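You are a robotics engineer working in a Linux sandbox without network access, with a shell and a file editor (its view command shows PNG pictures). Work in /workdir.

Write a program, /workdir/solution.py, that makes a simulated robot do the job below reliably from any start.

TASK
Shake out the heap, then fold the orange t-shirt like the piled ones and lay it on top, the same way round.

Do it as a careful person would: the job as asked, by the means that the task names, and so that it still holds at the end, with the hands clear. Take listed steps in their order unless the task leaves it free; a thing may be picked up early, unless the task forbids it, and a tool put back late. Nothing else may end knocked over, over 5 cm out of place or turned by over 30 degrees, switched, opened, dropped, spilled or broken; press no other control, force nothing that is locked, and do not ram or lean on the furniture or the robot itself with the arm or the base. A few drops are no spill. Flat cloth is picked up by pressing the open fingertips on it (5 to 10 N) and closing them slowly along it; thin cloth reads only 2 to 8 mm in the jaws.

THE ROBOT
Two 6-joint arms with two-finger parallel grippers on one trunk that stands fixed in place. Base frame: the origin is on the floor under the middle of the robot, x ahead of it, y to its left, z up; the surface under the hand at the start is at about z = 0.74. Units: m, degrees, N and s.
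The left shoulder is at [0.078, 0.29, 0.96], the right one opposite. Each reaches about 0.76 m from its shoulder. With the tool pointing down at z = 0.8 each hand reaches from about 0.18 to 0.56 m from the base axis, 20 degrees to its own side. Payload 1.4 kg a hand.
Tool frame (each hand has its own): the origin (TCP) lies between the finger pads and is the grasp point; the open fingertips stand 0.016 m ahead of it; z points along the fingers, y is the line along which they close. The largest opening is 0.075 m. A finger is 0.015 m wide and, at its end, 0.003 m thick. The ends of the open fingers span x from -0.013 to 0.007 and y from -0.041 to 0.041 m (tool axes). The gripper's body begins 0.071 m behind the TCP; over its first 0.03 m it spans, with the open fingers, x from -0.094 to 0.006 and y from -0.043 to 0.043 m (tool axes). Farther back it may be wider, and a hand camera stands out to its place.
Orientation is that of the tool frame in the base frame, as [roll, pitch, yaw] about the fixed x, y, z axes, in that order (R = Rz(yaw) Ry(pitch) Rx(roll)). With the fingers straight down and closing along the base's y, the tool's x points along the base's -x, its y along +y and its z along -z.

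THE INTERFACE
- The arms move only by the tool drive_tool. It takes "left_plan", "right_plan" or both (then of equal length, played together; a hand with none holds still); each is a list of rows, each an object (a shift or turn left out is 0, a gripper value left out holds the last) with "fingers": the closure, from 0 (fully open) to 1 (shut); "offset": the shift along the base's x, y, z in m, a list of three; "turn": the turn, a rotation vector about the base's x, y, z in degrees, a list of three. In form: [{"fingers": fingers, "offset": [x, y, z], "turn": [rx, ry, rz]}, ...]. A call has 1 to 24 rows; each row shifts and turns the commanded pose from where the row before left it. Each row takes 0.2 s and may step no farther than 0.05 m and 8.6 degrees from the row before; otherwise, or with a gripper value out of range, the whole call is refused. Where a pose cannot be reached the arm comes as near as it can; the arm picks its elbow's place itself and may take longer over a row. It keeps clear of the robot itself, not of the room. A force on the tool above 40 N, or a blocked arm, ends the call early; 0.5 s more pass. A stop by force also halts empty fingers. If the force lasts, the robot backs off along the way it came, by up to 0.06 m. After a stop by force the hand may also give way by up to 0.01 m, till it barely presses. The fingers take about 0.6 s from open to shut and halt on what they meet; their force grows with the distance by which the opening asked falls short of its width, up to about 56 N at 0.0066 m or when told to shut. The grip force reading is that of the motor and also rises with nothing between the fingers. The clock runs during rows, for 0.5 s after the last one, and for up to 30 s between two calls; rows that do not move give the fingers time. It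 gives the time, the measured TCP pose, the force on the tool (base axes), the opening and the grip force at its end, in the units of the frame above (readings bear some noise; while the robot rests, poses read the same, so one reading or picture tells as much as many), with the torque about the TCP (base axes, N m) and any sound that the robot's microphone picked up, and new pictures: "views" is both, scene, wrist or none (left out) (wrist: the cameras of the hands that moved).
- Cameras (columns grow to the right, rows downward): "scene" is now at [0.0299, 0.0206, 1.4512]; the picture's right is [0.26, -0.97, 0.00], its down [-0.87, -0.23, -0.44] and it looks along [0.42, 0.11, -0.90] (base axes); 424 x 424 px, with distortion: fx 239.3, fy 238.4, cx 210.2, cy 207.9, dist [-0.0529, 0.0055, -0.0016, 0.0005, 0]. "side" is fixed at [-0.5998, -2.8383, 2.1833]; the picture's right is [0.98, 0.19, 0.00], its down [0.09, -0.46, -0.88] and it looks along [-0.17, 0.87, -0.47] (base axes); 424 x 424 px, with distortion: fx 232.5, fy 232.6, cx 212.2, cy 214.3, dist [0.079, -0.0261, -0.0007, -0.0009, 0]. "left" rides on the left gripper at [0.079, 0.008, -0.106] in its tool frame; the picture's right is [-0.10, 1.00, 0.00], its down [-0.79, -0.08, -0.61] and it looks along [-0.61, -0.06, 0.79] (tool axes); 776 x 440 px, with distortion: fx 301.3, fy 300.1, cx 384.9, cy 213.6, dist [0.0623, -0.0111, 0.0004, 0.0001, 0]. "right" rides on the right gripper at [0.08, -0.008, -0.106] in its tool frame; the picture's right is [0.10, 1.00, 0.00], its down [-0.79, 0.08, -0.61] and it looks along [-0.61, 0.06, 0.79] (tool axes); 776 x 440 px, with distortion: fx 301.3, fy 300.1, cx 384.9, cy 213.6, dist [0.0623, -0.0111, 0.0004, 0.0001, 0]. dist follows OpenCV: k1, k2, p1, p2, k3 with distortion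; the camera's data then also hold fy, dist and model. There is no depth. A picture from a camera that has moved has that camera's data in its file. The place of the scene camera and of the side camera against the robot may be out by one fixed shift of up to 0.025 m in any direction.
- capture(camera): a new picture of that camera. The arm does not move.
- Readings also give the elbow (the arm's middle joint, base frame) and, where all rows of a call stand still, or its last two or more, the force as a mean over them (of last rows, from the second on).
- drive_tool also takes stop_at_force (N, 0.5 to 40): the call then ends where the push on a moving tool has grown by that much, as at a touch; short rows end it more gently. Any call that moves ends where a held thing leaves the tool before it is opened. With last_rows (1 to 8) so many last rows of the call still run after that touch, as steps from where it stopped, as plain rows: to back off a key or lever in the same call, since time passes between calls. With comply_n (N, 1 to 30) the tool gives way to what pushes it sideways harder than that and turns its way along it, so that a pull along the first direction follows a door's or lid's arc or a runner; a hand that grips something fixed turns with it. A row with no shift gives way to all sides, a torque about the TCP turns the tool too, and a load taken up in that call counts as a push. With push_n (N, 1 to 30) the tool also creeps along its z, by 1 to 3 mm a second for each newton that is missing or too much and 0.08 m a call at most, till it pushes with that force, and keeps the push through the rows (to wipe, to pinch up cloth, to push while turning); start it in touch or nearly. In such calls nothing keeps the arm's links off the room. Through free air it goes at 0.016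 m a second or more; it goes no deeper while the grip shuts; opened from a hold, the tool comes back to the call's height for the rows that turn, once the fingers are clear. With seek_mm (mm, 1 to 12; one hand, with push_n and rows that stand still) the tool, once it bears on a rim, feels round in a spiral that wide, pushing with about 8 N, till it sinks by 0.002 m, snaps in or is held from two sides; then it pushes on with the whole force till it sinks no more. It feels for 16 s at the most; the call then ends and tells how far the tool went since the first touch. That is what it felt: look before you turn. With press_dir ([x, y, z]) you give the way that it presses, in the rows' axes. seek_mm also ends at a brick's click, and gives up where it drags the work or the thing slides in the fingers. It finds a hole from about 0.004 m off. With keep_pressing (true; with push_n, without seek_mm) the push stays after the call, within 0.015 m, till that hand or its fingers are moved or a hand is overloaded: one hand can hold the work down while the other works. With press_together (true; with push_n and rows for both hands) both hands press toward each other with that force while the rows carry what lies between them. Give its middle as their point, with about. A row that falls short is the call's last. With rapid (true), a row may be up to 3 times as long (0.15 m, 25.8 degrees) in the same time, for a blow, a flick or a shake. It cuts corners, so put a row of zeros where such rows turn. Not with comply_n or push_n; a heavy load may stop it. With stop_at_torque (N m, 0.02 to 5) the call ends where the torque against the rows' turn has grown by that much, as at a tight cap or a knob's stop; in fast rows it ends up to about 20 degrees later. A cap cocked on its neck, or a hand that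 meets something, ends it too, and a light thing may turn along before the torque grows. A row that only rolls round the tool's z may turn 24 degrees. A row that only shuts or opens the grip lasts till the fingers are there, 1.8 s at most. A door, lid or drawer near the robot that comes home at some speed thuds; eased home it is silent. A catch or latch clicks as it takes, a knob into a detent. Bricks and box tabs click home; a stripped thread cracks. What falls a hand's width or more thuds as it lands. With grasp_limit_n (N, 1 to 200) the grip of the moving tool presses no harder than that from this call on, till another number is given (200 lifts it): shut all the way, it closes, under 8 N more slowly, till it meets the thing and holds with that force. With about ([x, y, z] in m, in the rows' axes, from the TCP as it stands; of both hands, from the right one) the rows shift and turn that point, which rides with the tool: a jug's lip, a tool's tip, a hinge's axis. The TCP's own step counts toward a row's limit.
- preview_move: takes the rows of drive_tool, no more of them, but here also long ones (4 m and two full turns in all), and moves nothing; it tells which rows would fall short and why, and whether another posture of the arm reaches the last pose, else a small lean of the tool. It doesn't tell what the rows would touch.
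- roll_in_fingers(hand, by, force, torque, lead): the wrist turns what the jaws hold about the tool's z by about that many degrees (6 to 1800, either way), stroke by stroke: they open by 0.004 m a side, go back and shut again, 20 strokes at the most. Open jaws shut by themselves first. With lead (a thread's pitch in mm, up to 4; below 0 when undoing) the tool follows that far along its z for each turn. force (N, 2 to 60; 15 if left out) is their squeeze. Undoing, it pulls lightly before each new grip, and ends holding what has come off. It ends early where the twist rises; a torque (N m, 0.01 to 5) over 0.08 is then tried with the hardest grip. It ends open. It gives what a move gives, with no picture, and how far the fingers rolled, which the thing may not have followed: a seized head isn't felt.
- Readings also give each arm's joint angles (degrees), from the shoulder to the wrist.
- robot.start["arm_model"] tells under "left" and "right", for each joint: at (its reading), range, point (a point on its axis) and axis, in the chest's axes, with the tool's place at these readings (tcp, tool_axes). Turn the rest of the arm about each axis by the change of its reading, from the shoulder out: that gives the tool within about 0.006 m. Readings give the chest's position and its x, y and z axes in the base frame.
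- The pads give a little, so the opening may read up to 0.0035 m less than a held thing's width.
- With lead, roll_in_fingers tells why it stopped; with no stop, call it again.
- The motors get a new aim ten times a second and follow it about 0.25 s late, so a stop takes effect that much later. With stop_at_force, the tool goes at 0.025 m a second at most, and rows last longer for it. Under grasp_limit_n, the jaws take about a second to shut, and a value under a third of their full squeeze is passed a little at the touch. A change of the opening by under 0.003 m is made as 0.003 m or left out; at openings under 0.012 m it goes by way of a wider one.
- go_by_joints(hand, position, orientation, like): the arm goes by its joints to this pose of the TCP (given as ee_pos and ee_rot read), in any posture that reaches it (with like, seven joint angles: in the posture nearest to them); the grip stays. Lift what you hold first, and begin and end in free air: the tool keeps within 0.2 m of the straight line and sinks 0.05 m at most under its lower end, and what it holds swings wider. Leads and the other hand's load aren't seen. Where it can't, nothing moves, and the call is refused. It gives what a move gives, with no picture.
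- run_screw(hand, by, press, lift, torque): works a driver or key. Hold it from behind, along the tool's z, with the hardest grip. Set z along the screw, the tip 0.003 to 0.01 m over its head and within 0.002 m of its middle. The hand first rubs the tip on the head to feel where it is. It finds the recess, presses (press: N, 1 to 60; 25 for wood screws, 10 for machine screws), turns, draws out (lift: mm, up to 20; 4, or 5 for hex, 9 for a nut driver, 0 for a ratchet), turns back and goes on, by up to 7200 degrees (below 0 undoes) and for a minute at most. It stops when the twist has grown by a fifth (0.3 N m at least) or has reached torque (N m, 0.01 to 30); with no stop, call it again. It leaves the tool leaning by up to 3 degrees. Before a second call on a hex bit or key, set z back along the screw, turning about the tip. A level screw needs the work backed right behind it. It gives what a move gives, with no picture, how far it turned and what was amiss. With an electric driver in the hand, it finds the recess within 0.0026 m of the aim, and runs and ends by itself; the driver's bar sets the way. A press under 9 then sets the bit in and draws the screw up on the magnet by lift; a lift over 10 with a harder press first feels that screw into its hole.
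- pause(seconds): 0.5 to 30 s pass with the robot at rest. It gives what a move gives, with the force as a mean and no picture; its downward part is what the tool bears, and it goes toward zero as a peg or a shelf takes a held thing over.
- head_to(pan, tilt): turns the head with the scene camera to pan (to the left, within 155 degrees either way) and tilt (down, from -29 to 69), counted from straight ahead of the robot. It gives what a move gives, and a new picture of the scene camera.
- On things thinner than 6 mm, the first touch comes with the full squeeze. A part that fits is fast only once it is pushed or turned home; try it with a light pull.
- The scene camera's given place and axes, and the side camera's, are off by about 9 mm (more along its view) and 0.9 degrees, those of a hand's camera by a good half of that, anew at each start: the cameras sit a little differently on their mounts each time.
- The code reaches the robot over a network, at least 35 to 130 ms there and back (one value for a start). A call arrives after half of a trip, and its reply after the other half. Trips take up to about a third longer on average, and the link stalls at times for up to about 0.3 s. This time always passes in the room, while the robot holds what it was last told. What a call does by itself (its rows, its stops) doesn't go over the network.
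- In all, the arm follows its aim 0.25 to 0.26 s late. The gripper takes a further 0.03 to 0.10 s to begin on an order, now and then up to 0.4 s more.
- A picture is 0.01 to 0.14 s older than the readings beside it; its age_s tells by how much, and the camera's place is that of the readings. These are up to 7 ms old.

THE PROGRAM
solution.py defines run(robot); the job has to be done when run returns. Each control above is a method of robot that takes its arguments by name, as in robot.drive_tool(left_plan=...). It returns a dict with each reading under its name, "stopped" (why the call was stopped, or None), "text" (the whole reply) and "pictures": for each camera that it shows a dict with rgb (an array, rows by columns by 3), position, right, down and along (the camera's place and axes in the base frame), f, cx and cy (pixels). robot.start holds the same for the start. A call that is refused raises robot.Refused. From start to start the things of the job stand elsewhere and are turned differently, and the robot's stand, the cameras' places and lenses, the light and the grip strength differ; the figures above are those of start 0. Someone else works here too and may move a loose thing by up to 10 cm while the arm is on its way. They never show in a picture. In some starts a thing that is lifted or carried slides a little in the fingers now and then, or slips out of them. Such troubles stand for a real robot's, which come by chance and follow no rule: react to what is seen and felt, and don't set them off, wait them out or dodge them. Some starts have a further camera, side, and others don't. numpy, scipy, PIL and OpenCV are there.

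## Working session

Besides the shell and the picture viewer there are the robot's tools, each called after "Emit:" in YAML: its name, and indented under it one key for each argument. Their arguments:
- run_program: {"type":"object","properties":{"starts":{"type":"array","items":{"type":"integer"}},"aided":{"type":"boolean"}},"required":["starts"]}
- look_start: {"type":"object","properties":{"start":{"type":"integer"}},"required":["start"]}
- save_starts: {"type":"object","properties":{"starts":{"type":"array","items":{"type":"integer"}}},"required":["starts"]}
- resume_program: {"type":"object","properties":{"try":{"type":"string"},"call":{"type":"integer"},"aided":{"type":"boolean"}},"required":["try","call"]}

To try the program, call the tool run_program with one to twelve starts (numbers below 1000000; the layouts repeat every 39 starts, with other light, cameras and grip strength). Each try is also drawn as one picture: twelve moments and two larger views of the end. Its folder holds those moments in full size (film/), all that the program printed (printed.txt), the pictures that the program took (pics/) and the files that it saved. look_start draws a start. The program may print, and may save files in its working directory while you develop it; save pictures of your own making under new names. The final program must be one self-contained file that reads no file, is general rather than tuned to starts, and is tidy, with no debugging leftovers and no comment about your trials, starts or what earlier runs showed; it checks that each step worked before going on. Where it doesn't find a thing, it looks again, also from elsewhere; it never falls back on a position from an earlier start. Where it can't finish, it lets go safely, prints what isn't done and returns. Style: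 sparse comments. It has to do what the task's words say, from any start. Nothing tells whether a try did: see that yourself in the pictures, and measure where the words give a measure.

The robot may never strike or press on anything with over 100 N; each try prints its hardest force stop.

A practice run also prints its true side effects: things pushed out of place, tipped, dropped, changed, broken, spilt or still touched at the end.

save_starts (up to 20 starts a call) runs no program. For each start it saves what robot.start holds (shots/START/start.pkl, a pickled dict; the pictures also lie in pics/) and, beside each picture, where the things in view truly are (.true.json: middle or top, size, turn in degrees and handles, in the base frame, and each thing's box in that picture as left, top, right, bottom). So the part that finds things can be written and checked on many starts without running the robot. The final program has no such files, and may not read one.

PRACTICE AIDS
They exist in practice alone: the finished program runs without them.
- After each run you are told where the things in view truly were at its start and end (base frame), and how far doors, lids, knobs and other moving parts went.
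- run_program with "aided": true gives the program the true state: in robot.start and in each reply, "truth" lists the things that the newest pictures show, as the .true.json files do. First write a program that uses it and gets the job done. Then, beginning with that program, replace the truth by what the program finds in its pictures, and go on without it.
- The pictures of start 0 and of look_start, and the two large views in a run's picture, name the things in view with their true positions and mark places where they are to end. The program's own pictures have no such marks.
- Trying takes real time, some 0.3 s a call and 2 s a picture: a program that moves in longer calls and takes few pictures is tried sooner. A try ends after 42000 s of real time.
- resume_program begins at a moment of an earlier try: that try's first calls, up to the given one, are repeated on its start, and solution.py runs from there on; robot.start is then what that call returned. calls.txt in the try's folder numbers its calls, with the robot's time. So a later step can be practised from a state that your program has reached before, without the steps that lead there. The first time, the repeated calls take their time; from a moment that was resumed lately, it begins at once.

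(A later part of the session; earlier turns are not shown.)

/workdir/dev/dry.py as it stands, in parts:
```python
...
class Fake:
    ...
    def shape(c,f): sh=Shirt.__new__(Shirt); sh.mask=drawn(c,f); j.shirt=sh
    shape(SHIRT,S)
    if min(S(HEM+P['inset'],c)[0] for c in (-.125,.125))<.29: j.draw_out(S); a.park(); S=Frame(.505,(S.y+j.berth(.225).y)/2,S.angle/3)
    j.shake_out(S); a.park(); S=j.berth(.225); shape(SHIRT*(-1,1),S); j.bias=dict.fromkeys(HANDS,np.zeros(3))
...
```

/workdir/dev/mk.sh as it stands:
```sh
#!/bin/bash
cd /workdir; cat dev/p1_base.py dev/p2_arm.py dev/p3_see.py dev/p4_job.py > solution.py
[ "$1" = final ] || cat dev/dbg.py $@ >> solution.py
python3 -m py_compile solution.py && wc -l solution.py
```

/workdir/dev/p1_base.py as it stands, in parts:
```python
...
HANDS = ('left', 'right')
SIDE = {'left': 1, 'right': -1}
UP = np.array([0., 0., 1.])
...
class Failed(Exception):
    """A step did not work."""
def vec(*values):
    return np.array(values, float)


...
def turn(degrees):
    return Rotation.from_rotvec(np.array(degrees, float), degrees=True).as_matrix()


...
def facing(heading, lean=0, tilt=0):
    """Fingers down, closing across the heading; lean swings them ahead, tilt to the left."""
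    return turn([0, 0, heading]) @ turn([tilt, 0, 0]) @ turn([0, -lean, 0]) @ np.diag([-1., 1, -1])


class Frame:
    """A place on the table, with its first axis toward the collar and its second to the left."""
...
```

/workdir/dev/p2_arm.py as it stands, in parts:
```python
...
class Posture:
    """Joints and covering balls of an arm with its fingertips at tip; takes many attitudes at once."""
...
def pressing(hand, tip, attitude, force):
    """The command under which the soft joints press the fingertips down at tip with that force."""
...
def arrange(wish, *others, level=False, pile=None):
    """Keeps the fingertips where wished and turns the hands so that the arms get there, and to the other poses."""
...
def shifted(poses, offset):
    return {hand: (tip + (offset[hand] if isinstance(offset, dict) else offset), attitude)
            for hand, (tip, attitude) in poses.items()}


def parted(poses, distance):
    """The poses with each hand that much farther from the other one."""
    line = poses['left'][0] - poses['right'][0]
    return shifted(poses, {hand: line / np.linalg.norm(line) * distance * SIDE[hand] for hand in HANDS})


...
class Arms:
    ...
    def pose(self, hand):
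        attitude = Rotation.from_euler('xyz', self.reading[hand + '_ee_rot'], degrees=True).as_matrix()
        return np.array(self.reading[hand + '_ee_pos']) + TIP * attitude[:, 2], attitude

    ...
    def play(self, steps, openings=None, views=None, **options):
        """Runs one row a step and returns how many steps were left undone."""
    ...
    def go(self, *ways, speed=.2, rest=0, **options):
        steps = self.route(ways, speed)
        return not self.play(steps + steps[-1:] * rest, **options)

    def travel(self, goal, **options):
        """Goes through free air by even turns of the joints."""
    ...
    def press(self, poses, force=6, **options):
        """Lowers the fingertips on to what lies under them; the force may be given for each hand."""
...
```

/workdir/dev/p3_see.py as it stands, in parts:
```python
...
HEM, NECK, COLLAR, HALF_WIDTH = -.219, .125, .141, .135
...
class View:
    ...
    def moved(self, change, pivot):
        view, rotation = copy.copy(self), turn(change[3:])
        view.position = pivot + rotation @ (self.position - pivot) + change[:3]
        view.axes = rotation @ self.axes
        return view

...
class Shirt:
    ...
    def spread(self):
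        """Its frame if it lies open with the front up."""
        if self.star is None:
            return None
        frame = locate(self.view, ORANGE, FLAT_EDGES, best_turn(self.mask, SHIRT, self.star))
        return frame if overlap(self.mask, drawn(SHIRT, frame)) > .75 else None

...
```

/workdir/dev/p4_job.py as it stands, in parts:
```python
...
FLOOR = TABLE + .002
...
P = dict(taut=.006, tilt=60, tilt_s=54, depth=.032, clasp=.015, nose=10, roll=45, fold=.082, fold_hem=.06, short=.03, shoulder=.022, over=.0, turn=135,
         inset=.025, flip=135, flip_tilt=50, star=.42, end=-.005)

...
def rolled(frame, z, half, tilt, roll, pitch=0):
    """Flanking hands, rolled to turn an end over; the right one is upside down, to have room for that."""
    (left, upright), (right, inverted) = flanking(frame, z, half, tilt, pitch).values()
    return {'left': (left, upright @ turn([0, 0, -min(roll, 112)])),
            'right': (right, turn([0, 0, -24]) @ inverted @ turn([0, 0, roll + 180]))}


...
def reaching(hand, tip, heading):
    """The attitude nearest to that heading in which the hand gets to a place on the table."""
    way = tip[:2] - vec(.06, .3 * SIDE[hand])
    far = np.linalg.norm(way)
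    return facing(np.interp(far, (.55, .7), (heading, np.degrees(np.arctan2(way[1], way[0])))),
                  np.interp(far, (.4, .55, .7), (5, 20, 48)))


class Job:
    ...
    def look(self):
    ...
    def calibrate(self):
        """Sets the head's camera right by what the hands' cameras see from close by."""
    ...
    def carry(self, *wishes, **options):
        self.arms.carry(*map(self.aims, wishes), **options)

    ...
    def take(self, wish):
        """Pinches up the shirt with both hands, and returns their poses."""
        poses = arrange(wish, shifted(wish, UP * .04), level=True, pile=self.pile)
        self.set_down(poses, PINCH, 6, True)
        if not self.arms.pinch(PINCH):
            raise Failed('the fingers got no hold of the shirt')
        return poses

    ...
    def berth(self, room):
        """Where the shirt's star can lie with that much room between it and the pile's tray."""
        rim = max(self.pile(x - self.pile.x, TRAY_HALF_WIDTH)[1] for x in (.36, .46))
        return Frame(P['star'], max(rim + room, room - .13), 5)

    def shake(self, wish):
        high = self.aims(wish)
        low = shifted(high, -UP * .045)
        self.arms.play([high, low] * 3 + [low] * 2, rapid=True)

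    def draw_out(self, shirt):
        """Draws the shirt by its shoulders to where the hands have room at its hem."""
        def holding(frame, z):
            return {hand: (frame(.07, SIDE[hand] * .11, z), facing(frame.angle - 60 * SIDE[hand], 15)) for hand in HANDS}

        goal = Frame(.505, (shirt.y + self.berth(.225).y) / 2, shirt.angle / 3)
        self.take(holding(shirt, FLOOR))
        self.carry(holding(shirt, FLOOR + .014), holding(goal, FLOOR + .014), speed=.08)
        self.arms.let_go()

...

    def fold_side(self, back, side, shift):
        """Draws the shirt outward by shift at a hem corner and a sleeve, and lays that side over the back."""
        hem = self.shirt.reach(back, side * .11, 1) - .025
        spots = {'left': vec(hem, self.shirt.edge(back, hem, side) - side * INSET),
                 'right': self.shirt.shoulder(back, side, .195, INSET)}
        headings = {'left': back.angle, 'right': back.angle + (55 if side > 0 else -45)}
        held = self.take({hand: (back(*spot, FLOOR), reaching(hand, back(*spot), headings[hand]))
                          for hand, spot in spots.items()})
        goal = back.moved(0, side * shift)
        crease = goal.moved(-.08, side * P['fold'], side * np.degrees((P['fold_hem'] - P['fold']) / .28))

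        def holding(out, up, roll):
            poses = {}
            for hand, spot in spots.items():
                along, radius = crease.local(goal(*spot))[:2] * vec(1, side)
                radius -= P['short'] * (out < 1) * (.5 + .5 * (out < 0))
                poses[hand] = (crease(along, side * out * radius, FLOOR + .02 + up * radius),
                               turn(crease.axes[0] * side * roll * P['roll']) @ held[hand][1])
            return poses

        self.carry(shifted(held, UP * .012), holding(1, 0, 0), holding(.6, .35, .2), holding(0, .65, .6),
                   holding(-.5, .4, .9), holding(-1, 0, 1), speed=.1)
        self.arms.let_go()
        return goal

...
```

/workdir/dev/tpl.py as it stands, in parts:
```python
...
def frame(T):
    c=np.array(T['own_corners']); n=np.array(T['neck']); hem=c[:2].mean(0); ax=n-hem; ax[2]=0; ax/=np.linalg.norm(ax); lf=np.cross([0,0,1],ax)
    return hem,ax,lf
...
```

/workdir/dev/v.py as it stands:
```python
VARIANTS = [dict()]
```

```bash
cd /workdir; cat > /tmp/t.py <<'EOF'
exec(''.join(open(f'/workdir/dev/{n}.py').read() for n in('p1_base','p2_arm','p3_see','p4_job')))
np.set_printoptions(precision=2,suppress=True)
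g=Frame(.31,.1,0); held=arrange(rolled(g,FLOOR,.125,0,0),level=True)
h0={h:held[h][1].T@vec(-1,0,0) for h in HANDS}
place=Frame(.279,.095,5); L=.335
for fr,z,p,s in ((g.moved(.06),.15,20,.3),(g.moved(.1),.26,40,.7),(place.moved(.06),L+.05,50,1),(place.moved(-.03),L+.025,45,1),(place.moved(.05),L-.08,40,1),(place.moved(L-.16),.15,30,1),(place.moved(L-.07),.07,20,1),(place.moved(L),.018,20,1)):
    w=arrange(rolled(fr,FLOOR+z,.131,50,135*s,p))
    print(z,*[(h[0],'hem',w[h][1]@h0[h],'z',w[h][1][:,2],'j',Posture(h,*w[h]).joints[3:].round()) for h in HANDS])
EOF
python3 /tmp/t.py | sed 's/array//g'
```

```text
0.15 ('l', 'hem', ([-0.88, -0.42,  0.21]), 'z', ([ 0.22, -0.77, -0.6 ]), 'j', ([ 43., -53., -15.])) ('r', 'hem', ([-0.82,  0.56, -0.12]), 'z', ([ 0.51,  0.61, -0.6 ]), 'j', ([-18.,   4., -78.]))
0.26 ('l', 'hem', ([-0.43, -0.64,  0.64]), 'z', ([ 0.41, -0.77, -0.49]), 'j', ([ 39., -59., -66.])) ('r', 'hem', ([-0.41,  0.85,  0.34]), 'z', ([ 0.69,  0.53, -0.49]), 'j', ([  1.,  -5., -40.]))
0.385 ('l', 'hem', ([-0.25, -0.62,  0.74]), 'z', ([ 0.56, -0.72, -0.41]), 'j', ([ 61., -63., -80.])) ('r', 'hem', ([-0.1 ,  0.67,  0.73]), 'z', ([ 0.71,  0.56, -0.41]), 'j', ([25., -9., -8.]))
0.36000000000000004 ('l', 'hem', ([-0.02, -0.69,  0.72]), 'z', ([ 0.75, -0.49, -0.44]), 'j', ([ 80., -61., -79.])) ('r', 'hem', ([-0.04,  0.65,  0.76]), 'z', ([ 0.68,  0.58, -0.45]), 'j', ([ 32., -20.,   3.]))
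0.255 ('l', 'hem', ([-0.12, -0.61,  0.78]), 'z', ([ 0.48, -0.73, -0.49]), 'j', ([ 45., -60., -77.])) ('r', 'hem', ([0.02, 0.63, 0.78]), 'z', ([ 0.64,  0.59, -0.49]), 'j', ([ 4., -2., -2.]))
0.15 ('l', 'hem', ([ 0.02, -0.6 ,  0.8 ]), 'z', ([ 0.39, -0.74, -0.56]), 'j', ([ 19., -55., -92.])) ('r', 'hem', ([0.15, 0.58, 0.8 ]), 'z', ([ 0.55,  0.62, -0.56]), 'j', ([-12.,  16.,  -3.]))
0.07 ('l', 'hem', ([ 0.16, -0.58,  0.8 ]), 'z', ([ 0.29, -0.74, -0.6 ]), 'j', ([ 27., -52., -97.])) ('r', 'hem', ([0.28, 0.54, 0.79]), 'z', ([ 0.46,  0.65, -0.6 ]), 'j', ([-6., 25., -2.]))
0.018 ('l', 'hem', ([ 0.21, -0.7 ,  0.68]), 'z', ([ 0.25, -0.63, -0.73]), 'j', ([  38.,  -42., -100.])) ('r', 'hem', ([0.32, 0.59, 0.74]), 'z', ([ 0.4 ,  0.63, -0.67]), 'j', ([15., 26., -5.]))
```

```bash
cd /workdir; cp dev/p4_job.py dev/p4_040.py; python3 - <<'EOF'
import re
s=open('dev/p4_job.py').read()
a=s.index('    def draw_out('); b=s.index('    def fold_side(')
new='''    def slide(self, start, goal, spots):
        """Presses the fingertips on these spots of the shirt, and slides it from one frame to the other."""
        arms = self.arms

        def touching(frame):
            return {hand: (frame(*spot, FLOOR + .003), reaching(hand, frame(*spot), frame.angle))
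                    for hand, spot in spots.items()}

        first, last = (arrange(touching(frame), pile=self.pile) for frame in (start, goal))
        arms.travel(arrange(shifted(first, UP * .1), pile=self.pile))
        arms.go(shifted(first, UP * .03), openings=[.015])
        if not arms.press(first, 3):
            raise Failed('the hands could not get down to the shirt')
        arms.go({hand: pressing(hand, vec(*tip[:2], arms.pose(hand)[0][2]), attitude, 3)
                 for hand, (tip, attitude) in last.items()}, speed=.025, stop_at_force=25)
        arms.go(*(shifted({hand: arms.pose(hand) for hand in spots}, UP * rise) for rise in (.015, .08)), speed=.1)

    def draw_out(self, shirt):
        """Draws the shirt by its shoulders to where the hands have room at its hem."""
        goal = Frame(.515, (shirt.y + self.berth(.225).y) / 2, shirt.angle / 3)
        self.slide(shirt, goal, {hand: (.06, SIDE[hand] * .1) for hand in HANDS})

    def shake_out(self, shirt):
        """Lifts the shirt by its hem corners, shakes it and lays it face down, the collar toward the robot."""
        inset, toe = P['inset'], P['toe']
        half = HALF_WIDTH - P['inside']
        grip, place, length = shirt.moved(HEM + inset), self.berth(.225).moved(-COLLAR), COLLAR - HEM - inset

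        def holding(frame, height, pitch, share=1, tilt=P['flip_tilt'], taut=P['taut']):
            swing = toe + share * (180 - 2 * toe)
            both = turn([0, 0, frame.angle]) @ turn([0, -pitch, 0])
            headings = {'left': min(swing, 115), 'right': 180 - swing}
            return {hand: (frame(0, SIDE[hand] * (half + taut), FLOOR + height),
                           both @ turn([-SIDE[hand] * tilt, 0, 0]) @ facing(headings[hand])) for hand in HANDS}

        held = self.take(holding(grip, 0, 0, 0, 0, 0))
        self.carry(shifted(held, UP * .05 + shirt.axes[0] * .01), holding(grip.moved(.06), .15, 10, .3),
                   holding(grip.moved(.1), .26, 30, .6), holding(place.moved(.08), length + .05, 45, .8), speed=.2)
        self.shake(holding(place.moved(.08), length + .08, 45, .8))
        self.carry(holding(place.moved(-.03), length + .025, 45, .8), speed=.12)
        end = place.moved(length + P['end'])
        self.carry(*[holding(place.moved(along), height, pitch) for along, height, pitch in (
            (-.02, length - .015, 45), (.05, length - .08, 35), (length - .16, .15, 15), (length - .07, .07, 5))],
            holding(end, .014, 5), speed=.15)
        self.arms.play([self.arms.aim] * 2, openings=[.03])
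        combed = shifted(self.arms.aim, {hand: end.axes[0] * P['comb'] + end.axes[1] * SIDE[hand] * .035 for hand in HANDS})
        self.arms.go(arrange(combed), arrange(shifted(parted(combed, .01), UP * .03)),
                     arrange(shifted(parted(combed, .02), UP * .1)), speed=.1)

'''
s=s[:a]+new+s[b:]
s=s.replace("inset=.025, flip=135, flip_tilt=50, star=.42, end=-.005)","inset=.015, inside=.01, toe=0, flip_tilt=45, star=.41, end=-.01, comb=.035)")
open('dev/p4_job.py','w').write(s)
EOF
cat > dev/x.py <<'EOF'
VARIANTS = [dict(), dict(toe=50, inset=.008, inside=.008, flip_tilt=30), dict(toe=65, inset=.009, inside=.011, flip_tilt=10), dict(toe=25, inset=.011, inside=.009, flip_tilt=40)]
def do(self):
    self.look()
    self.calibrate()
    shirt = self.shirt.spread()
    if min(shirt(HEM + P['inset'], across)[0] for across in (-.125, .125)) < .29:
        self.draw_out(shirt)
        self.look()
    self.shake_out(self.shirt.spread())
    self.look()
    raise Failed('flip only')
Job.do = do
SPY_VIEWS = {('shake_out', 'carry'): 'wrist'}
EOF
head -1 dev/x.py > dev/v.py
sed -i 's/Frame(.505,(S.y/Frame(.515,(S.y/' dev/dry.py
python3 dev/dry.py 1 2 5 7 40 41 44 46 79 80 83 85 118 119 122 124 2>&1 | sed -E "s/'(fold_side|fold_over|stack)[^}]*\},? ?//g" | cut -c1-260
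```

```text
1 t 128 {}
2 t 128 {}
5 t 144 {}
7 t 144 {}
40 t 127 {}
41 t 125 {}
44 t 141 {}
46 t 141 {}
79 t 125 {}
80 t 124 {}
83 t 140 {}
85 t 140 {}
118 t 128 {}
119 t 126 {}
122 t 143 {}
124 t 143 {}
```

```bash
cd /workdir; dev/mk.sh dev/x.py
```

```text
1004 solution.py
```

Emit:
run_program:
  starts: [2,5,7,41,44,46,80,83,85,119,122,124]
  aided: true

```text
start 2: the program ran to its end; ended at 49 s after 20 calls; force stops 0; side effects: none; picture: runs/041_start2/film.png
truly, at the start (base frame, m): orange baby t-shirt middle [0.505, 0.198, 0.742], its own corners (two of the hem, then the upper outer ends) [[0.307, 0.31, 0.742], [0.341, 0.043, 0.744], [0.617, 0.002, 0.743], [0.566, 0.417, 0.743]], the middle of its top edge [0.664, 0.218, 0.742], 100% lying open; folded teal t-shirt middle [0.42, -0.262, 0.794], turned -70.0 degrees; folded blue t-shirt middle [0.422, -0.254, 0.774], turned -70.0 degrees; folded cream t-shirt middle [0.421, -0.258, 0.754], turned -71.0 degrees; clothes tray middle [0.42, -0.261, 0.746], turned -71.0 degrees
truly, at the end (base frame, m): orange baby t-shirt middle [0.463, 0.1, 0.745], its own corners (two of the hem, then the upper outer ends) [[0.631, 0.188, 0.755], [0.633, -0.014, 0.753], [0.383, -0.086, 0.742], [0.381, 0.29, 0.744]], the middle of its top edge [0.302, 0.103, 0.742], 91% lying open; folded teal t-shirt middle [0.42, -0.262, 0.794], turned -70.0 degrees
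FAILED flip only

start 5: the program ran to its end; ended at 65 s after 28 calls; force stops 0; side effects: none; picture: runs/041_start5/film.png
truly, at the start (base frame, m): orange baby t-shirt middle [0.421, 0.04, 0.742], its own corners (two of the hem, then the upper outer ends) [[0.236, 0.171, 0.742], [0.241, -0.098, 0.744], [0.512, -0.167, 0.743], [0.504, 0.251, 0.743]], the middle of its top edge [0.581, 0.043, 0.742], 100% lying open; folded teal t-shirt middle [0.394, -0.364, 0.794], turned -112.0 degrees; folded blue t-shirt middle [0.396, -0.371, 0.774], turned -112.0 degrees; folded cream t-shirt middle [0.392, -0.372, 0.754], turned -113.0 degrees; clothes tray middle [0.395, -0.363, 0.746], turned -112.0 degrees
truly, at the end (base frame, m): orange baby t-shirt middle [0.456, 0.128, 0.745], its own corners (two of the hem, then the upper outer ends) [[0.617, 0.256, 0.75], [0.601, 0.095, 0.75], [0.399, -0.087, 0.744], [0.375, 0.309, 0.741]], the middle of its top edge [0.3, 0.107, 0.743], 90% lying open; folded teal t-shirt middle [0.394, -0.364, 0.794], turned -112.0 degrees; folded blue t-shirt middle [0.396, -0.371, 0.774], turned -112.0 degrees; folded cream t-shirt middle [0.392, -0.372, 0.754], turned -113.0 degrees; clothes tray middle [0.395, -0.363, 0.746], turned -112.0 degrees
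FAILED flip only

start 7: the program ran to its end; ended at 66 s after 27 calls; force stops 0; side effects: none; picture: runs/041_start7/film.png
truly, at the start (base frame, m): orange baby t-shirt middle [0.445, 0.087, 0.742], its own corners (two of the hem, then the upper outer ends) [[0.227, 0.146, 0.742], [0.325, -0.104, 0.744], [0.603, -0.075, 0.743], [0.45, 0.314, 0.743]], the middle of its top edge [0.595, 0.147, 0.742], 100% lying open; folded teal t-shirt middle [0.385, -0.342, 0.794], turned -74.0 degrees; folded blue t-shirt middle [0.389, -0.335, 0.774], turned -74.0 degrees; folded cream t-shirt middle [0.387, -0.338, 0.754], turned -75.0 degrees; clothes tray middle [0.386, -0.341, 0.746], turned -74.0 degrees
truly, at the end (base frame, m): orange baby t-shirt middle [0.466, 0.104, 0.744], its own corners (two of the hem, then the upper outer ends) [[0.65, 0.193, 0.751], [0.627, -0.016, 0.761], [0.375, -0.087, 0.742], [0.397, 0.312, 0.744]], the middle of its top edge [0.305, 0.117, 0.746], 96% lying open; folded teal t-shirt middle [0.385, -0.342, 0.794], turned -74.0 degrees; folded blue t-shirt middle [0.389, -0.335, 0.774], turned -74.0 degrees; folded cream t-shirt middle [0.387, -0.338, 0.754], turned -75.0 degrees; clothes tray middle [0.386, -0.341, 0.746], turned -74.0 degrees
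FAILED flip only

start 41: the program ran to its end; ended at 45 s after 18 calls; force stops 0; side effects: none; picture: runs/041_start41/film.png
truly, at the start (base frame, m): orange baby t-shirt middle [0.505, 0.198, 0.742], its own corners (two of the hem, then the upper outer ends) [[0.307, 0.31, 0.742], [0.341, 0.043, 0.744], [0.617, 0.002, 0.743], [0.566, 0.417, 0.743]], the middle of its top edge [0.664, 0.218, 0.742], 100% lying open; folded teal t-shirt middle [0.42, -0.262, 0.794], turned -70.0 degrees; folded blue t-shirt middle [0.422, -0.254, 0.774], turned -70.0 degrees; folded cream t-shirt middle [0.421, -0.258, 0.754], turned -71.0 degrees; clothes tray middle [0.42, -0.261, 0.746], turned -71.0 degrees
truly, at the end (base frame, m): orange baby t-shirt middle [0.457, 0.092, 0.746], its own corners (two of the hem, then the upper outer ends) [[0.602, 0.237, 0.755], [0.64, 0.013, 0.747], [0.411, -0.074, 0.741], [0.336, 0.261, 0.744]], the middle of its top edge [0.3, 0.057, 0.747], 90% lying open; folded teal t-shirt middle [0.42, -0.262, 0.794], turned -70.0 degrees
FAILED flip only

start 44: the program ran to its end; ended at 60 s after 25 calls; force stops 0; side effects: none; picture: runs/041_start44/film.png
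truly, at the start (base frame, m): orange baby t-shirt middle [0.421, 0.04, 0.742], its own corners (two of the hem, then the upper outer ends) [[0.236, 0.171, 0.742], [0.241, -0.098, 0.744], [0.512, -0.167, 0.743], [0.504, 0.251, 0.743]], the middle of its top edge [0.581, 0.043, 0.742], 100% lying open; folded teal t-shirt middle [0.394, -0.364, 0.794], turned -112.0 degrees; folded blue t-shirt middle [0.396, -0.371, 0.774], turned -112.0 degrees; folded cream t-shirt middle [0.392, -0.372, 0.754], turned -113.0 degrees; clothes tray middle [0.395, -0.363, 0.746], turned -112.0 degrees
truly, at the end (base frame, m): orange baby t-shirt middle [0.463, 0.077, 0.745], its own corners (two of the hem, then the upper outer ends) [[0.633, 0.198, 0.751], [0.633, -0.029, 0.748], [0.379, -0.106, 0.742], [0.354, 0.252, 0.745]], the middle of its top edge [0.304, 0.072, 0.742], 93% lying open; folded teal t-shirt middle [0.394, -0.364, 0.794], turned -112.0 degrees; folded blue t-shirt middle [0.396, -0.371, 0.774], turned -112.0 degrees; folded cream t-shirt middle [0.392, -0.372, 0.754], turned -113.0 degrees; clothes tray middle [0.395, -0.363, 0.746], turned -112.0 degrees
FAILED flip only

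start 46: the program ran to its end; ended at 66 s after 26 calls; force stops 0; side effects: none; picture: runs/041_start46/film.png
truly, at the start (base frame, m): orange baby t-shirt middle [0.445, 0.087, 0.742], its own corners (two of the hem, then the upper outer ends) [[0.227, 0.146, 0.742], [0.325, -0.104, 0.744], [0.603, -0.075, 0.743], [0.45, 0.314, 0.743]], the middle of its top edge [0.595, 0.147, 0.742], 100% lying open; folded teal t-shirt middle [0.385, -0.342, 0.794], turned -74.0 degrees; folded blue t-shirt middle [0.389, -0.335, 0.774], turned -74.0 degrees; folded cream t-shirt middle [0.387, -0.338, 0.754], turned -75.0 degrees; clothes tray middle [0.386, -0.341, 0.746], turned -74.0 degrees
truly, at the end (base frame, m): orange baby t-shirt middle [0.46, 0.113, 0.746], its own corners (two of the hem, then the upper outer ends) [[0.624, 0.231, 0.752], [0.628, 0.003, 0.751], [0.365, -0.064, 0.748], [0.368, 0.249, 0.743]], the middle of its top edge [0.294, 0.111, 0.743], 87% lying open; folded teal t-shirt middle [0.385, -0.342, 0.794], turned -74.0 degrees; folded blue t-shirt middle [0.389, -0.335, 0.774], turned -74.0 degrees; folded cream t-shirt middle [0.387, -0.338, 0.754], turned -75.0 degrees; clothes tray middle [0.386, -0.341, 0.746], turned -74.0 degrees
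FAILED flip only

start 80: the program ran to its end; ended at 43 s after 18 calls; force stops 0; side effects: none; picture: runs/041_start80/film.png
truly, at the start (base frame, m): orange baby t-shirt middle [0.505, 0.198, 0.742], its own corners (two of the hem, then the upper outer ends) [[0.307, 0.31, 0.742], [0.341, 0.043, 0.744], [0.617, 0.002, 0.743], [0.566, 0.417, 0.743]], the middle of its top edge [0.664, 0.218, 0.742], 100% lying open; folded teal t-shirt middle [0.42, -0.262, 0.794], turned -70.0 degrees; folded blue t-shirt middle [0.422, -0.254, 0.774], turned -70.0 degrees; folded cream t-shirt middle [0.421, -0.258, 0.754], turned -71.0 degrees; clothes tray middle [0.42, -0.261, 0.746], turned -71.0 degrees
truly, at the end (base frame, m): orange baby t-shirt middle [0.45, 0.096, 0.745], its own corners (two of the hem, then the upper outer ends) [[0.613, 0.224, 0.757], [0.625, -0.017, 0.75], [0.375, -0.101, 0.743], [0.365, 0.269, 0.741]], the middle of its top edge [0.286, 0.091, 0.743], 97% lying open; folded teal t-shirt middle [0.42, -0.262, 0.794], turned -70.0 degrees
FAILED flip only

start 83: the program ran to its end; ended at 59 s after 26 calls; force stops 0; side effects: none; picture: runs/041_start83/film.png
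truly, at the start (base frame, m): orange baby t-shirt middle [0.421, 0.04, 0.742], its own corners (two of the hem, then the upper outer ends) [[0.236, 0.171, 0.742], [0.241, -0.098, 0.744], [0.512, -0.167, 0.743], [0.504, 0.251, 0.743]], the middle of its top edge [0.581, 0.043, 0.742], 100% lying open; folded teal t-shirt middle [0.394, -0.364, 0.794], turned -112.0 degrees; folded blue t-shirt middle [0.396, -0.371, 0.774], turned -112.0 degrees; folded cream t-shirt middle [0.392, -0.372, 0.754], turned -113.0 degrees; clothes tray middle [0.395, -0.363, 0.746], turned -112.0 degrees
truly, at the end (base frame, m): orange baby t-shirt middle [0.477, 0.088, 0.744], its own corners (two of the hem, then the upper outer ends) [[0.634, 0.23, 0.758], [0.662, -0.009, 0.753], [0.4, -0.107, 0.745], [0.359, 0.255, 0.746]], the middle of its top edge [0.317, 0.071, 0.742], 96% lying open; folded teal t-shirt middle [0.394, -0.364, 0.794], turned -112.0 degrees; folded blue t-shirt middle [0.396, -0.371, 0.774], turned -112.0 degrees; folded cream t-shirt middle [0.392, -0.372, 0.754], turned -113.0 degrees; clothes tray middle [0.395, -0.363, 0.746], turned -112.0 degrees
FAILED flip only

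start 85: the program ran to its end; ended at 60 s after 25 calls; force stops 0; side effects: none; picture: runs/041_start85/film.png
truly, at the start (base frame, m): orange baby t-shirt middle [0.445, 0.087, 0.742], its own corners (two of the hem, then the upper outer ends) [[0.227, 0.146, 0.742], [0.325, -0.104, 0.744], [0.603, -0.075, 0.743], [0.45, 0.314, 0.743]], the middle of its top edge [0.595, 0.146, 0.742], 100% lying open; folded teal t-shirt middle [0.385, -0.342, 0.794], turned -74.0 degrees; folded blue t-shirt middle [0.389, -0.335, 0.774], turned -74.0 degrees; folded cream t-shirt middle [0.387, -0.339, 0.754], turned -75.0 degrees; clothes tray middle [0.386, -0.341, 0.746], turned -75.0 degrees
truly, at the end (base frame, m): orange baby t-shirt middle [0.468, 0.109, 0.745], its own corners (two of the hem, then the upper outer ends) [[0.625, 0.251, 0.754], [0.647, 0.013, 0.757], [0.392, -0.083, 0.744], [0.399, 0.26, 0.741]], the middle of its top edge [0.308, 0.1, 0.745], 93% lying open; folded teal t-shirt middle [0.385, -0.342, 0.794], turned -74.0 degrees; folded blue t-shirt middle [0.389, -0.335, 0.774], turned -74.0 degrees; folded cream t-shirt middle [0.387, -0.339, 0.754], turned -75.0 degrees; clothes tray middle [0.386, -0.341, 0.746], turned -75.0 degrees
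FAILED flip only

start 119: the program ran to its end; ended at 23 s after 10 calls; force stops 0; side effects: baby tee is still touched; picture: runs/041_start119/film.png
truly, at the start (base frame, m): orange baby t-shirt middle [0.505, 0.198, 0.742], its own corners (two of the hem, then the upper outer ends) [[0.307, 0.31, 0.742], [0.341, 0.043, 0.744], [0.617, 0.002, 0.743], [0.566, 0.417, 0.743]], the middle of its top edge [0.664, 0.218, 0.742], 100% lying open; folded teal t-shirt middle [0.42, -0.262, 0.794], turned -70.0 degrees; folded blue t-shirt middle [0.422, -0.254, 0.774], turned -70.0 degrees; folded cream t-shirt middle [0.421, -0.258, 0.754], turned -71.0 degrees; clothes tray middle [0.42, -0.261, 0.746], turned -71.0 degrees
truly, at the end (base frame, m): orange baby t-shirt middle [0.498, 0.202, 0.742], its own corners (two of the hem, then the upper outer ends) [[0.309, 0.306, 0.746], [0.35, 0.067, 0.75], [0.61, 0.005, 0.743], [0.56, 0.419, 0.743]], the middle of its top edge [0.657, 0.222, 0.742], 100% lying open; folded blue t-shirt middle [0.422, -0.254, 0.774], turned -70.0 degrees; clothes tray middle [0.42, -0.261, 0.746], turned -71.0 degrees; folded cream t-shirt middle [0.421, -0.258, 0.754], turned -71.0 degrees; folded teal t-shirt middle [0.42, -0.262, 0.794], turned -70.0 degrees; small cog tray middle [0.595, 0.42, 0.476], turned 90.0 degrees; cake tray middle [0.595, -0.225, 0.576], turned -90.0 degrees
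FAILED the fingers got no hold of the shirt

start 122: the program ran to its end; ended at 68 s after 26 calls; force stops 0; side effects: none; picture: runs/041_start122/film.png
truly, at the start (base frame, m): orange baby t-shirt middle [0.421, 0.04, 0.742], its own corners (two of the hem, then the upper outer ends) [[0.236, 0.171, 0.742], [0.241, -0.098, 0.744], [0.512, -0.167, 0.743], [0.504, 0.251, 0.743]], the middle of its top edge [0.581, 0.043, 0.742], 100% lying open; folded teal t-shirt middle [0.394, -0.364, 0.794], turned -112.0 degrees; folded blue t-shirt middle [0.396, -0.371, 0.774], turned -112.0 degrees; folded cream t-shirt middle [0.392, -0.372, 0.754], turned -113.0 degrees; clothes tray middle [0.395, -0.363, 0.746], turned -112.0 degrees
truly, at the end (base frame, m): orange baby t-shirt middle [0.454, 0.115, 0.746], its own corners (two of the hem, then the upper outer ends) [[0.607, 0.248, 0.748], [0.619, 0.069, 0.748], [0.392, -0.093, 0.744], [0.342, 0.254, 0.744]], the middle of its top edge [0.295, 0.096, 0.743], 88% lying open; folded teal t-shirt middle [0.394, -0.364, 0.794], turned -112.0 degrees; folded blue t-shirt middle [0.396, -0.371, 0.774], turned -112.0 degrees; folded cream t-shirt middle [0.392, -0.372, 0.754], turned -113.0 degrees; clothes tray middle [0.395, -0.363, 0.746], turned -112.0 degrees
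FAILED flip only

start 124: the program ran to its end; ended at 66 s after 28 calls; force stops 0; side effects: none; picture: runs/041_start124/film.png
truly, at the start (base frame, m): orange baby t-shirt middle [0.445, 0.087, 0.742], its own corners (two of the hem, then the upper outer ends) [[0.227, 0.146, 0.742], [0.325, -0.104, 0.744], [0.603, -0.075, 0.743], [0.45, 0.314, 0.743]], the middle of its top edge [0.595, 0.146, 0.742], 100% lying open; folded teal t-shirt middle [0.385, -0.342, 0.794], turned -74.0 degrees; folded blue t-shirt middle [0.389, -0.335, 0.774], turned -74.0 degrees; folded cream t-shirt middle [0.387, -0.339, 0.754], turned -75.0 degrees; clothes tray middle [0.386, -0.341, 0.746], turned -75.0 degrees
truly, at the end (base frame, m): orange baby t-shirt middle [0.452, 0.107, 0.746], its own corners (two of the hem, then the upper outer ends) [[0.623, 0.228, 0.75], [0.62, -0.007, 0.749], [0.352, -0.054, 0.744], [0.348, 0.267, 0.742]], the middle of its top edge [0.291, 0.1, 0.744], 90% lying open; folded teal t-shirt middle [0.385, -0.342, 0.794], turned -74.0 degrees; folded blue t-shirt middle [0.389, -0.335, 0.774], turned -74.0 degrees; folded cream t-shirt middle [0.387, -0.339, 0.754], turned -75.0 degrees; clothes tray middle [0.386, -0.341, 0.746], turned -75.0 degrees
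FAILED flip only
```

```bash
cd /workdir; python3 dev/sv.py t -1 4 runs/041_start{2,41,80,119,5,44,83,122,7,46,85,124}
```

```text
(no output)
```

View /workdir/m.png

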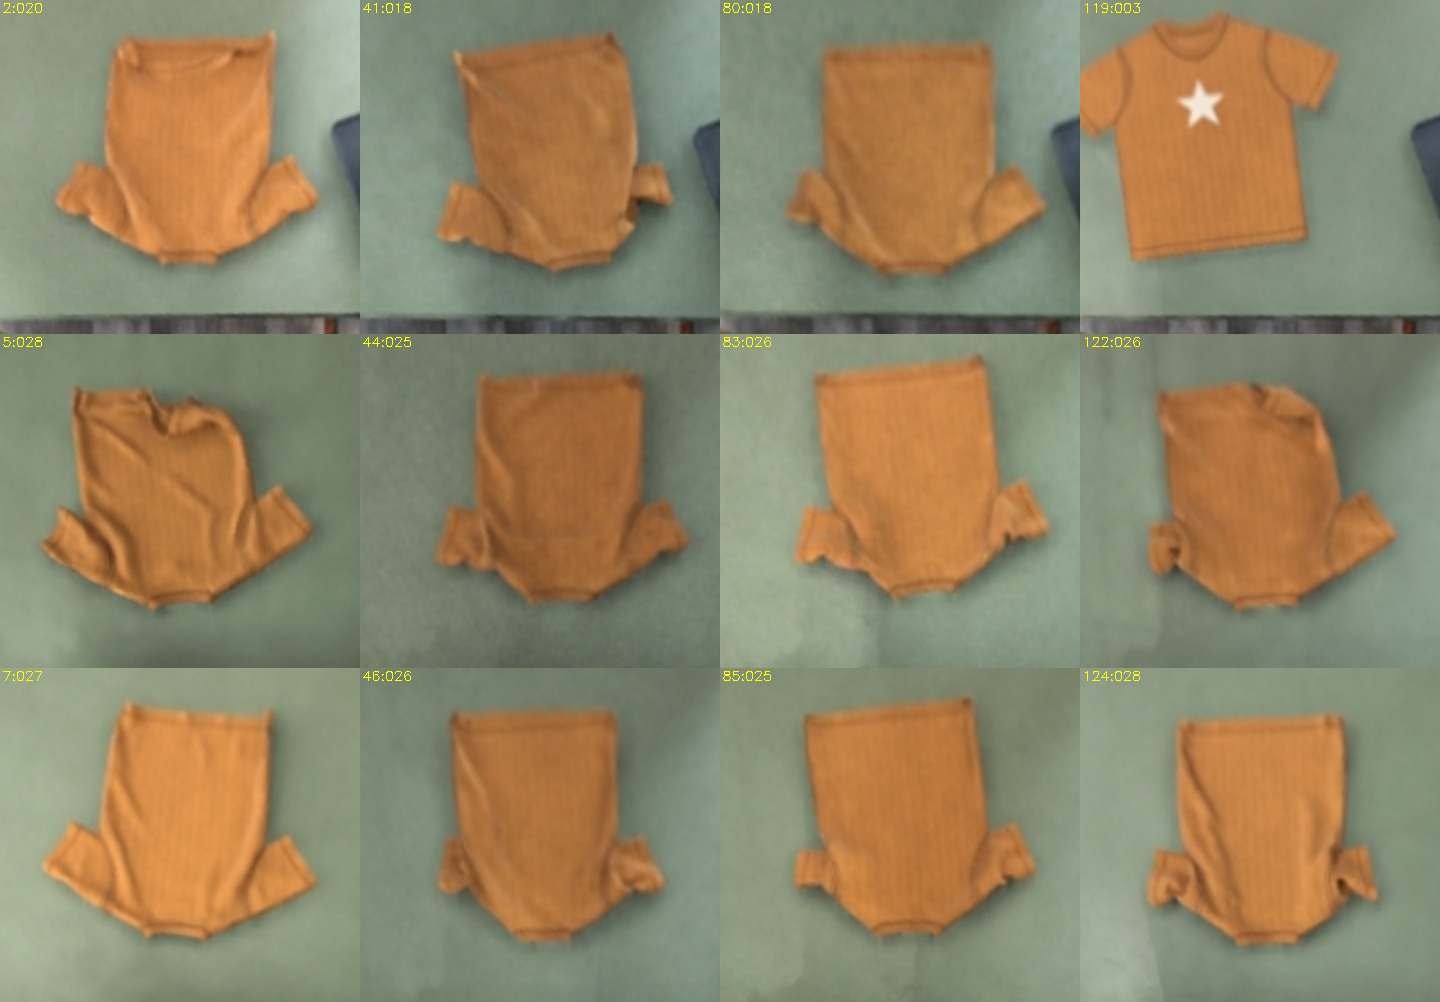

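```bash
cd /workdir; ls runs/041_start85/film runs/041_start7/film | tr '\n' ' '; python3 - <<'EOF'
import cv2,glob,numpy as np
rows=[]
for s in (7,85,46):
    fs=sorted(glob.glob(f'/workdir/runs/041_start{s}/film/*'))[7:11]
    ims=[cv2.imread(f) for f in fs]; print(ims[0].shape)
    rows.append(np.hstack([cv2.resize(i,(360,int(360*i.shape[0]/i.shape[1]))) for i in ims]))
cv2.imwrite('/workdir/m.png',np.vstack(rows))
EOF
grep -E 'slide|see:' runs/041_start{5,7,85}/log.txt | cut -d: -f2- | cut -c1-175
```

```text
runs/041_start7/film: 00_0s.png 01_5s.png 02_10s.png 03_21s.png 04_26s.png 05_32s.png 06_37s.png 07_42s.png 08_47s.png 09_65s.png 10_66s.png 11_66s.png  runs/041_start85/film: 00_0s.png 01_4s.png 02_10s.png 03_16s.png 04_21s.png 05_26s.png 06_37s.png 07_43s.png 08_52s.png 09_60s.png 10_60s.png 11_60s.png (400, 640, 3)
(400, 640, 3)
(400, 640, 3)
    see: pile (0.386 -0.358 -21.3) area 0.1057 spread (0.453 0.051 0.9) ov 0.978 hem [-0.221, -0.22, -0.22] | pile err [-10.   3.] 0.7 neck [128. -10.] open 1.00 top 0.749 hem
    see: pile (0.388 -0.362 -21.3) area 0.1057 spread (0.455 0.047 0.9) ov 0.978 hem [-0.221, -0.22, -0.22] | pile err [-6.  0.] 0.7 neck [126.  -6.] open 1.00 top 0.749 hem [
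    see: pile (0.392 -0.361 -21.3) area 0.1027 spread (0.455 0.043 1.4) ov 0.974 hem [-0.219, -0.217, -0.22] | pile err [-3.  3.] 0.7 neck [126.  -3.] open 1.00 top 0.749 hem 
005 draw_out>slide>travel        t=13/11 | l [0.511 0.142 0.839] e[-2 -2 -6] F[ 6 -3  0] g0.0750 | r [ 0.518 -0.054  0.849] e[0 1 4] F[7 4 1] g0.0750
006 draw_out>slide               t=14/12 | l [0.515 0.141 0.782] e[ 2 -4  7] F[-1 -1  0] g0.0155 | r [ 0.52  -0.052  0.784] e[2 3 9] F[0 0 1] g0.0153
007 draw_out>slide>press         t=16/26 | l [0.508 0.144 0.742] e[ 2 -3  7] F[-2  1  4] g0.0155 | r [ 0.513 -0.057  0.743] e[ 3  3 11] F[2 1 4] g0.0151
008 draw_out>slide               t=19/83 | l [0.569 0.165 0.741] e[ 4 -6 13] F[-7  0  4] g0.0155 | r [ 0.57  -0.033  0.743] e[ 6  3 17] F[-6 -4  4] g0.0153
009 draw_out>slide               t=21/97 | l [0.565 0.165 0.811] e[ -4   0 -10] F[-1  0 -2] g0.0155 | r [ 0.568 -0.036  0.812] e[ -3  -3 -11] F[-5 -3 -1] g0.0153
    see: pile (0.392 -0.361 -21.3) area 0.1019 spread (0.514 0.064 1.1) ov 0.966 hem [-0.218, -0.218, -0.218] | pile err [-3.  3.] 0.7 neck [125.  -5.] open 1.00 top 0.749 hem
    see: pile (0.393 -0.361 -21.2) area 0.0875 | pile err [-2.  3.] 0.8
    see: pile (0.393 -0.329 17.6) area 0.0973 spread (0.485 0.102 21.3) ov 0.929 hem [-0.216, -0.215, -0.215] | pile err [11. 10.] 1.6 neck [119.   2.] open 1.00 top 0.749 hem
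    see: pile (0.389 -0.327 17.6) area 0.0973 spread (0.481 0.104 21.3) ov 0.929 hem [-0.216, -0.215, -0.215] | pile err [ 8. 13.] 1.6 neck [122.  -2.] open 1.00 top 0.749 hem
    see: pile (0.380 -0.343 16.3) area 0.1029 spread (0.474 0.099 21.3) ov 0.973 hem [-0.219, -0.218, -0.218] | pile err [-5.  1.] 0.3 neck [130.   1.] open 1.00 top 0.749 hem
005 draw_out>slide>travel        t=13/11 | l [0.493 0.212 0.841] e[-1 -2 -4] F[ 2 -1  0] g0.0750 | r [0.566 0.026 0.848] e[-1 -2  3] F[1 2 0] g0.0750
006 draw_out>slide               t=14/12 | l [0.498 0.213 0.783] e[ 4 -2  8] F[0 0 1] g0.0146 | r [0.568 0.028 0.782] e[1 0 7] F[1 0 2] g0.0154
007 draw_out>slide>press         t=16/31 | l [0.492 0.214 0.743] e[ 4 -2  6] F[-2  0  2] g0.0146 | r [0.566 0.028 0.754] e[11  8 29] F[-5 -3  6] g0.0152
008 draw_out>slide               t=20/96 | l [0.556 0.207 0.743] e[ 3  1 12] F[-3  1  3] g0.0146 | r [0.582 0.011 0.755] e[ 8 13 22] F[-1  0  3] g0.0152
009 draw_out>slide               t=21/112 | l [0.554 0.209 0.813] e[ -2   2 -10] F[-2  0 -3] g0.0146 | r [0.579 0.009 0.821] e[ -3  -2 -13] F[-2 -1 -2] g0.0154
    see: pile (0.380 -0.343 16.4) area 0.1017 spread (0.515 0.101 9.5) ov 0.965 hem [-0.218, -0.217, -0.217] | pile err [-5.  1.] 0.4 neck [127.   1.] open 1.00 top 0.749 hem 
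    see: pile (0.379 -0.343 16.2) area 0.0935 | pile err [-6.  1.] 0.2
    see: pile (0.419 -0.354 16.6) area 0.1071 spread (0.511 0.096 21.7) ov 0.968 hem [-0.22, -0.22, -0.22] | pile err [ 29. -21.] 0.6 neck [97. 15.] open 1.00 top 0.749 hem [[
    see: pile (0.383 -0.348 16.6) area 0.1071 spread (0.475 0.102 21.7) ov 0.968 hem [-0.22, -0.22, -0.22] | pile err [-4. -5.] 0.6 neck [128.  -4.] open 1.00 top 0.749 hem [[
    see: pile (0.382 -0.344 16.4) area 0.1034 spread (0.476 0.099 21.6) ov 0.976 hem [-0.219, -0.218, -0.219] | pile err [-3. -1.] 0.4 neck [128.   0.] open 1.00 top 0.749 hem
005 draw_out>slide>travel        t=13/11 | l [0.493 0.212 0.839] e[-2 -2 -6] F[2 1 0] g0.0750 | r [0.567 0.031 0.85 ] e[-1  3  5] F[1 1 1] g0.0750
006 draw_out>slide               t=14/12 | l [0.497 0.213 0.781] e[ 2 -1  6] F[ 0 -1  2] g0.0153 | r [0.569 0.029 0.783] e[1 1 8] F[-1  0  1] g0.0145
007 draw_out>slide>press         t=16/31 | l [0.492 0.214 0.742] e[ 4 -1  6] F[0 0 2] g0.0153 | r [0.567 0.028 0.754] e[11  8 29] F[-5 -3  6] g0.0145
008 draw_out>slide               t=20/92 | l [0.555 0.206 0.743] e[ 2  0 13] F[-8  2  3] g0.0153 | r [0.584 0.012 0.755] e[ 9 14 21] F[4 3 3] g0.0144
009 draw_out>slide               t=22/107 | l [0.551 0.207 0.812] e[ -4   1 -11] F[-2  1 -3] g0.0153 | r [0.582 0.011 0.821] e[ -2  -1 -14] F[ 0  0 -2] g0.0145
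    see: pile (0.383 -0.344 16.6) area 0.1025 spread (0.516 0.099 9.9) ov 0.973 hem [-0.219, -0.219, -0.219] | pile err [-3. -1.] 0.6 neck [127.   1.] open 1.00 top 0.749 hem 
    see: pile (0.383 -0.344 16.4) area 0.0904 | pile err [-3. -1.] 0.4
```

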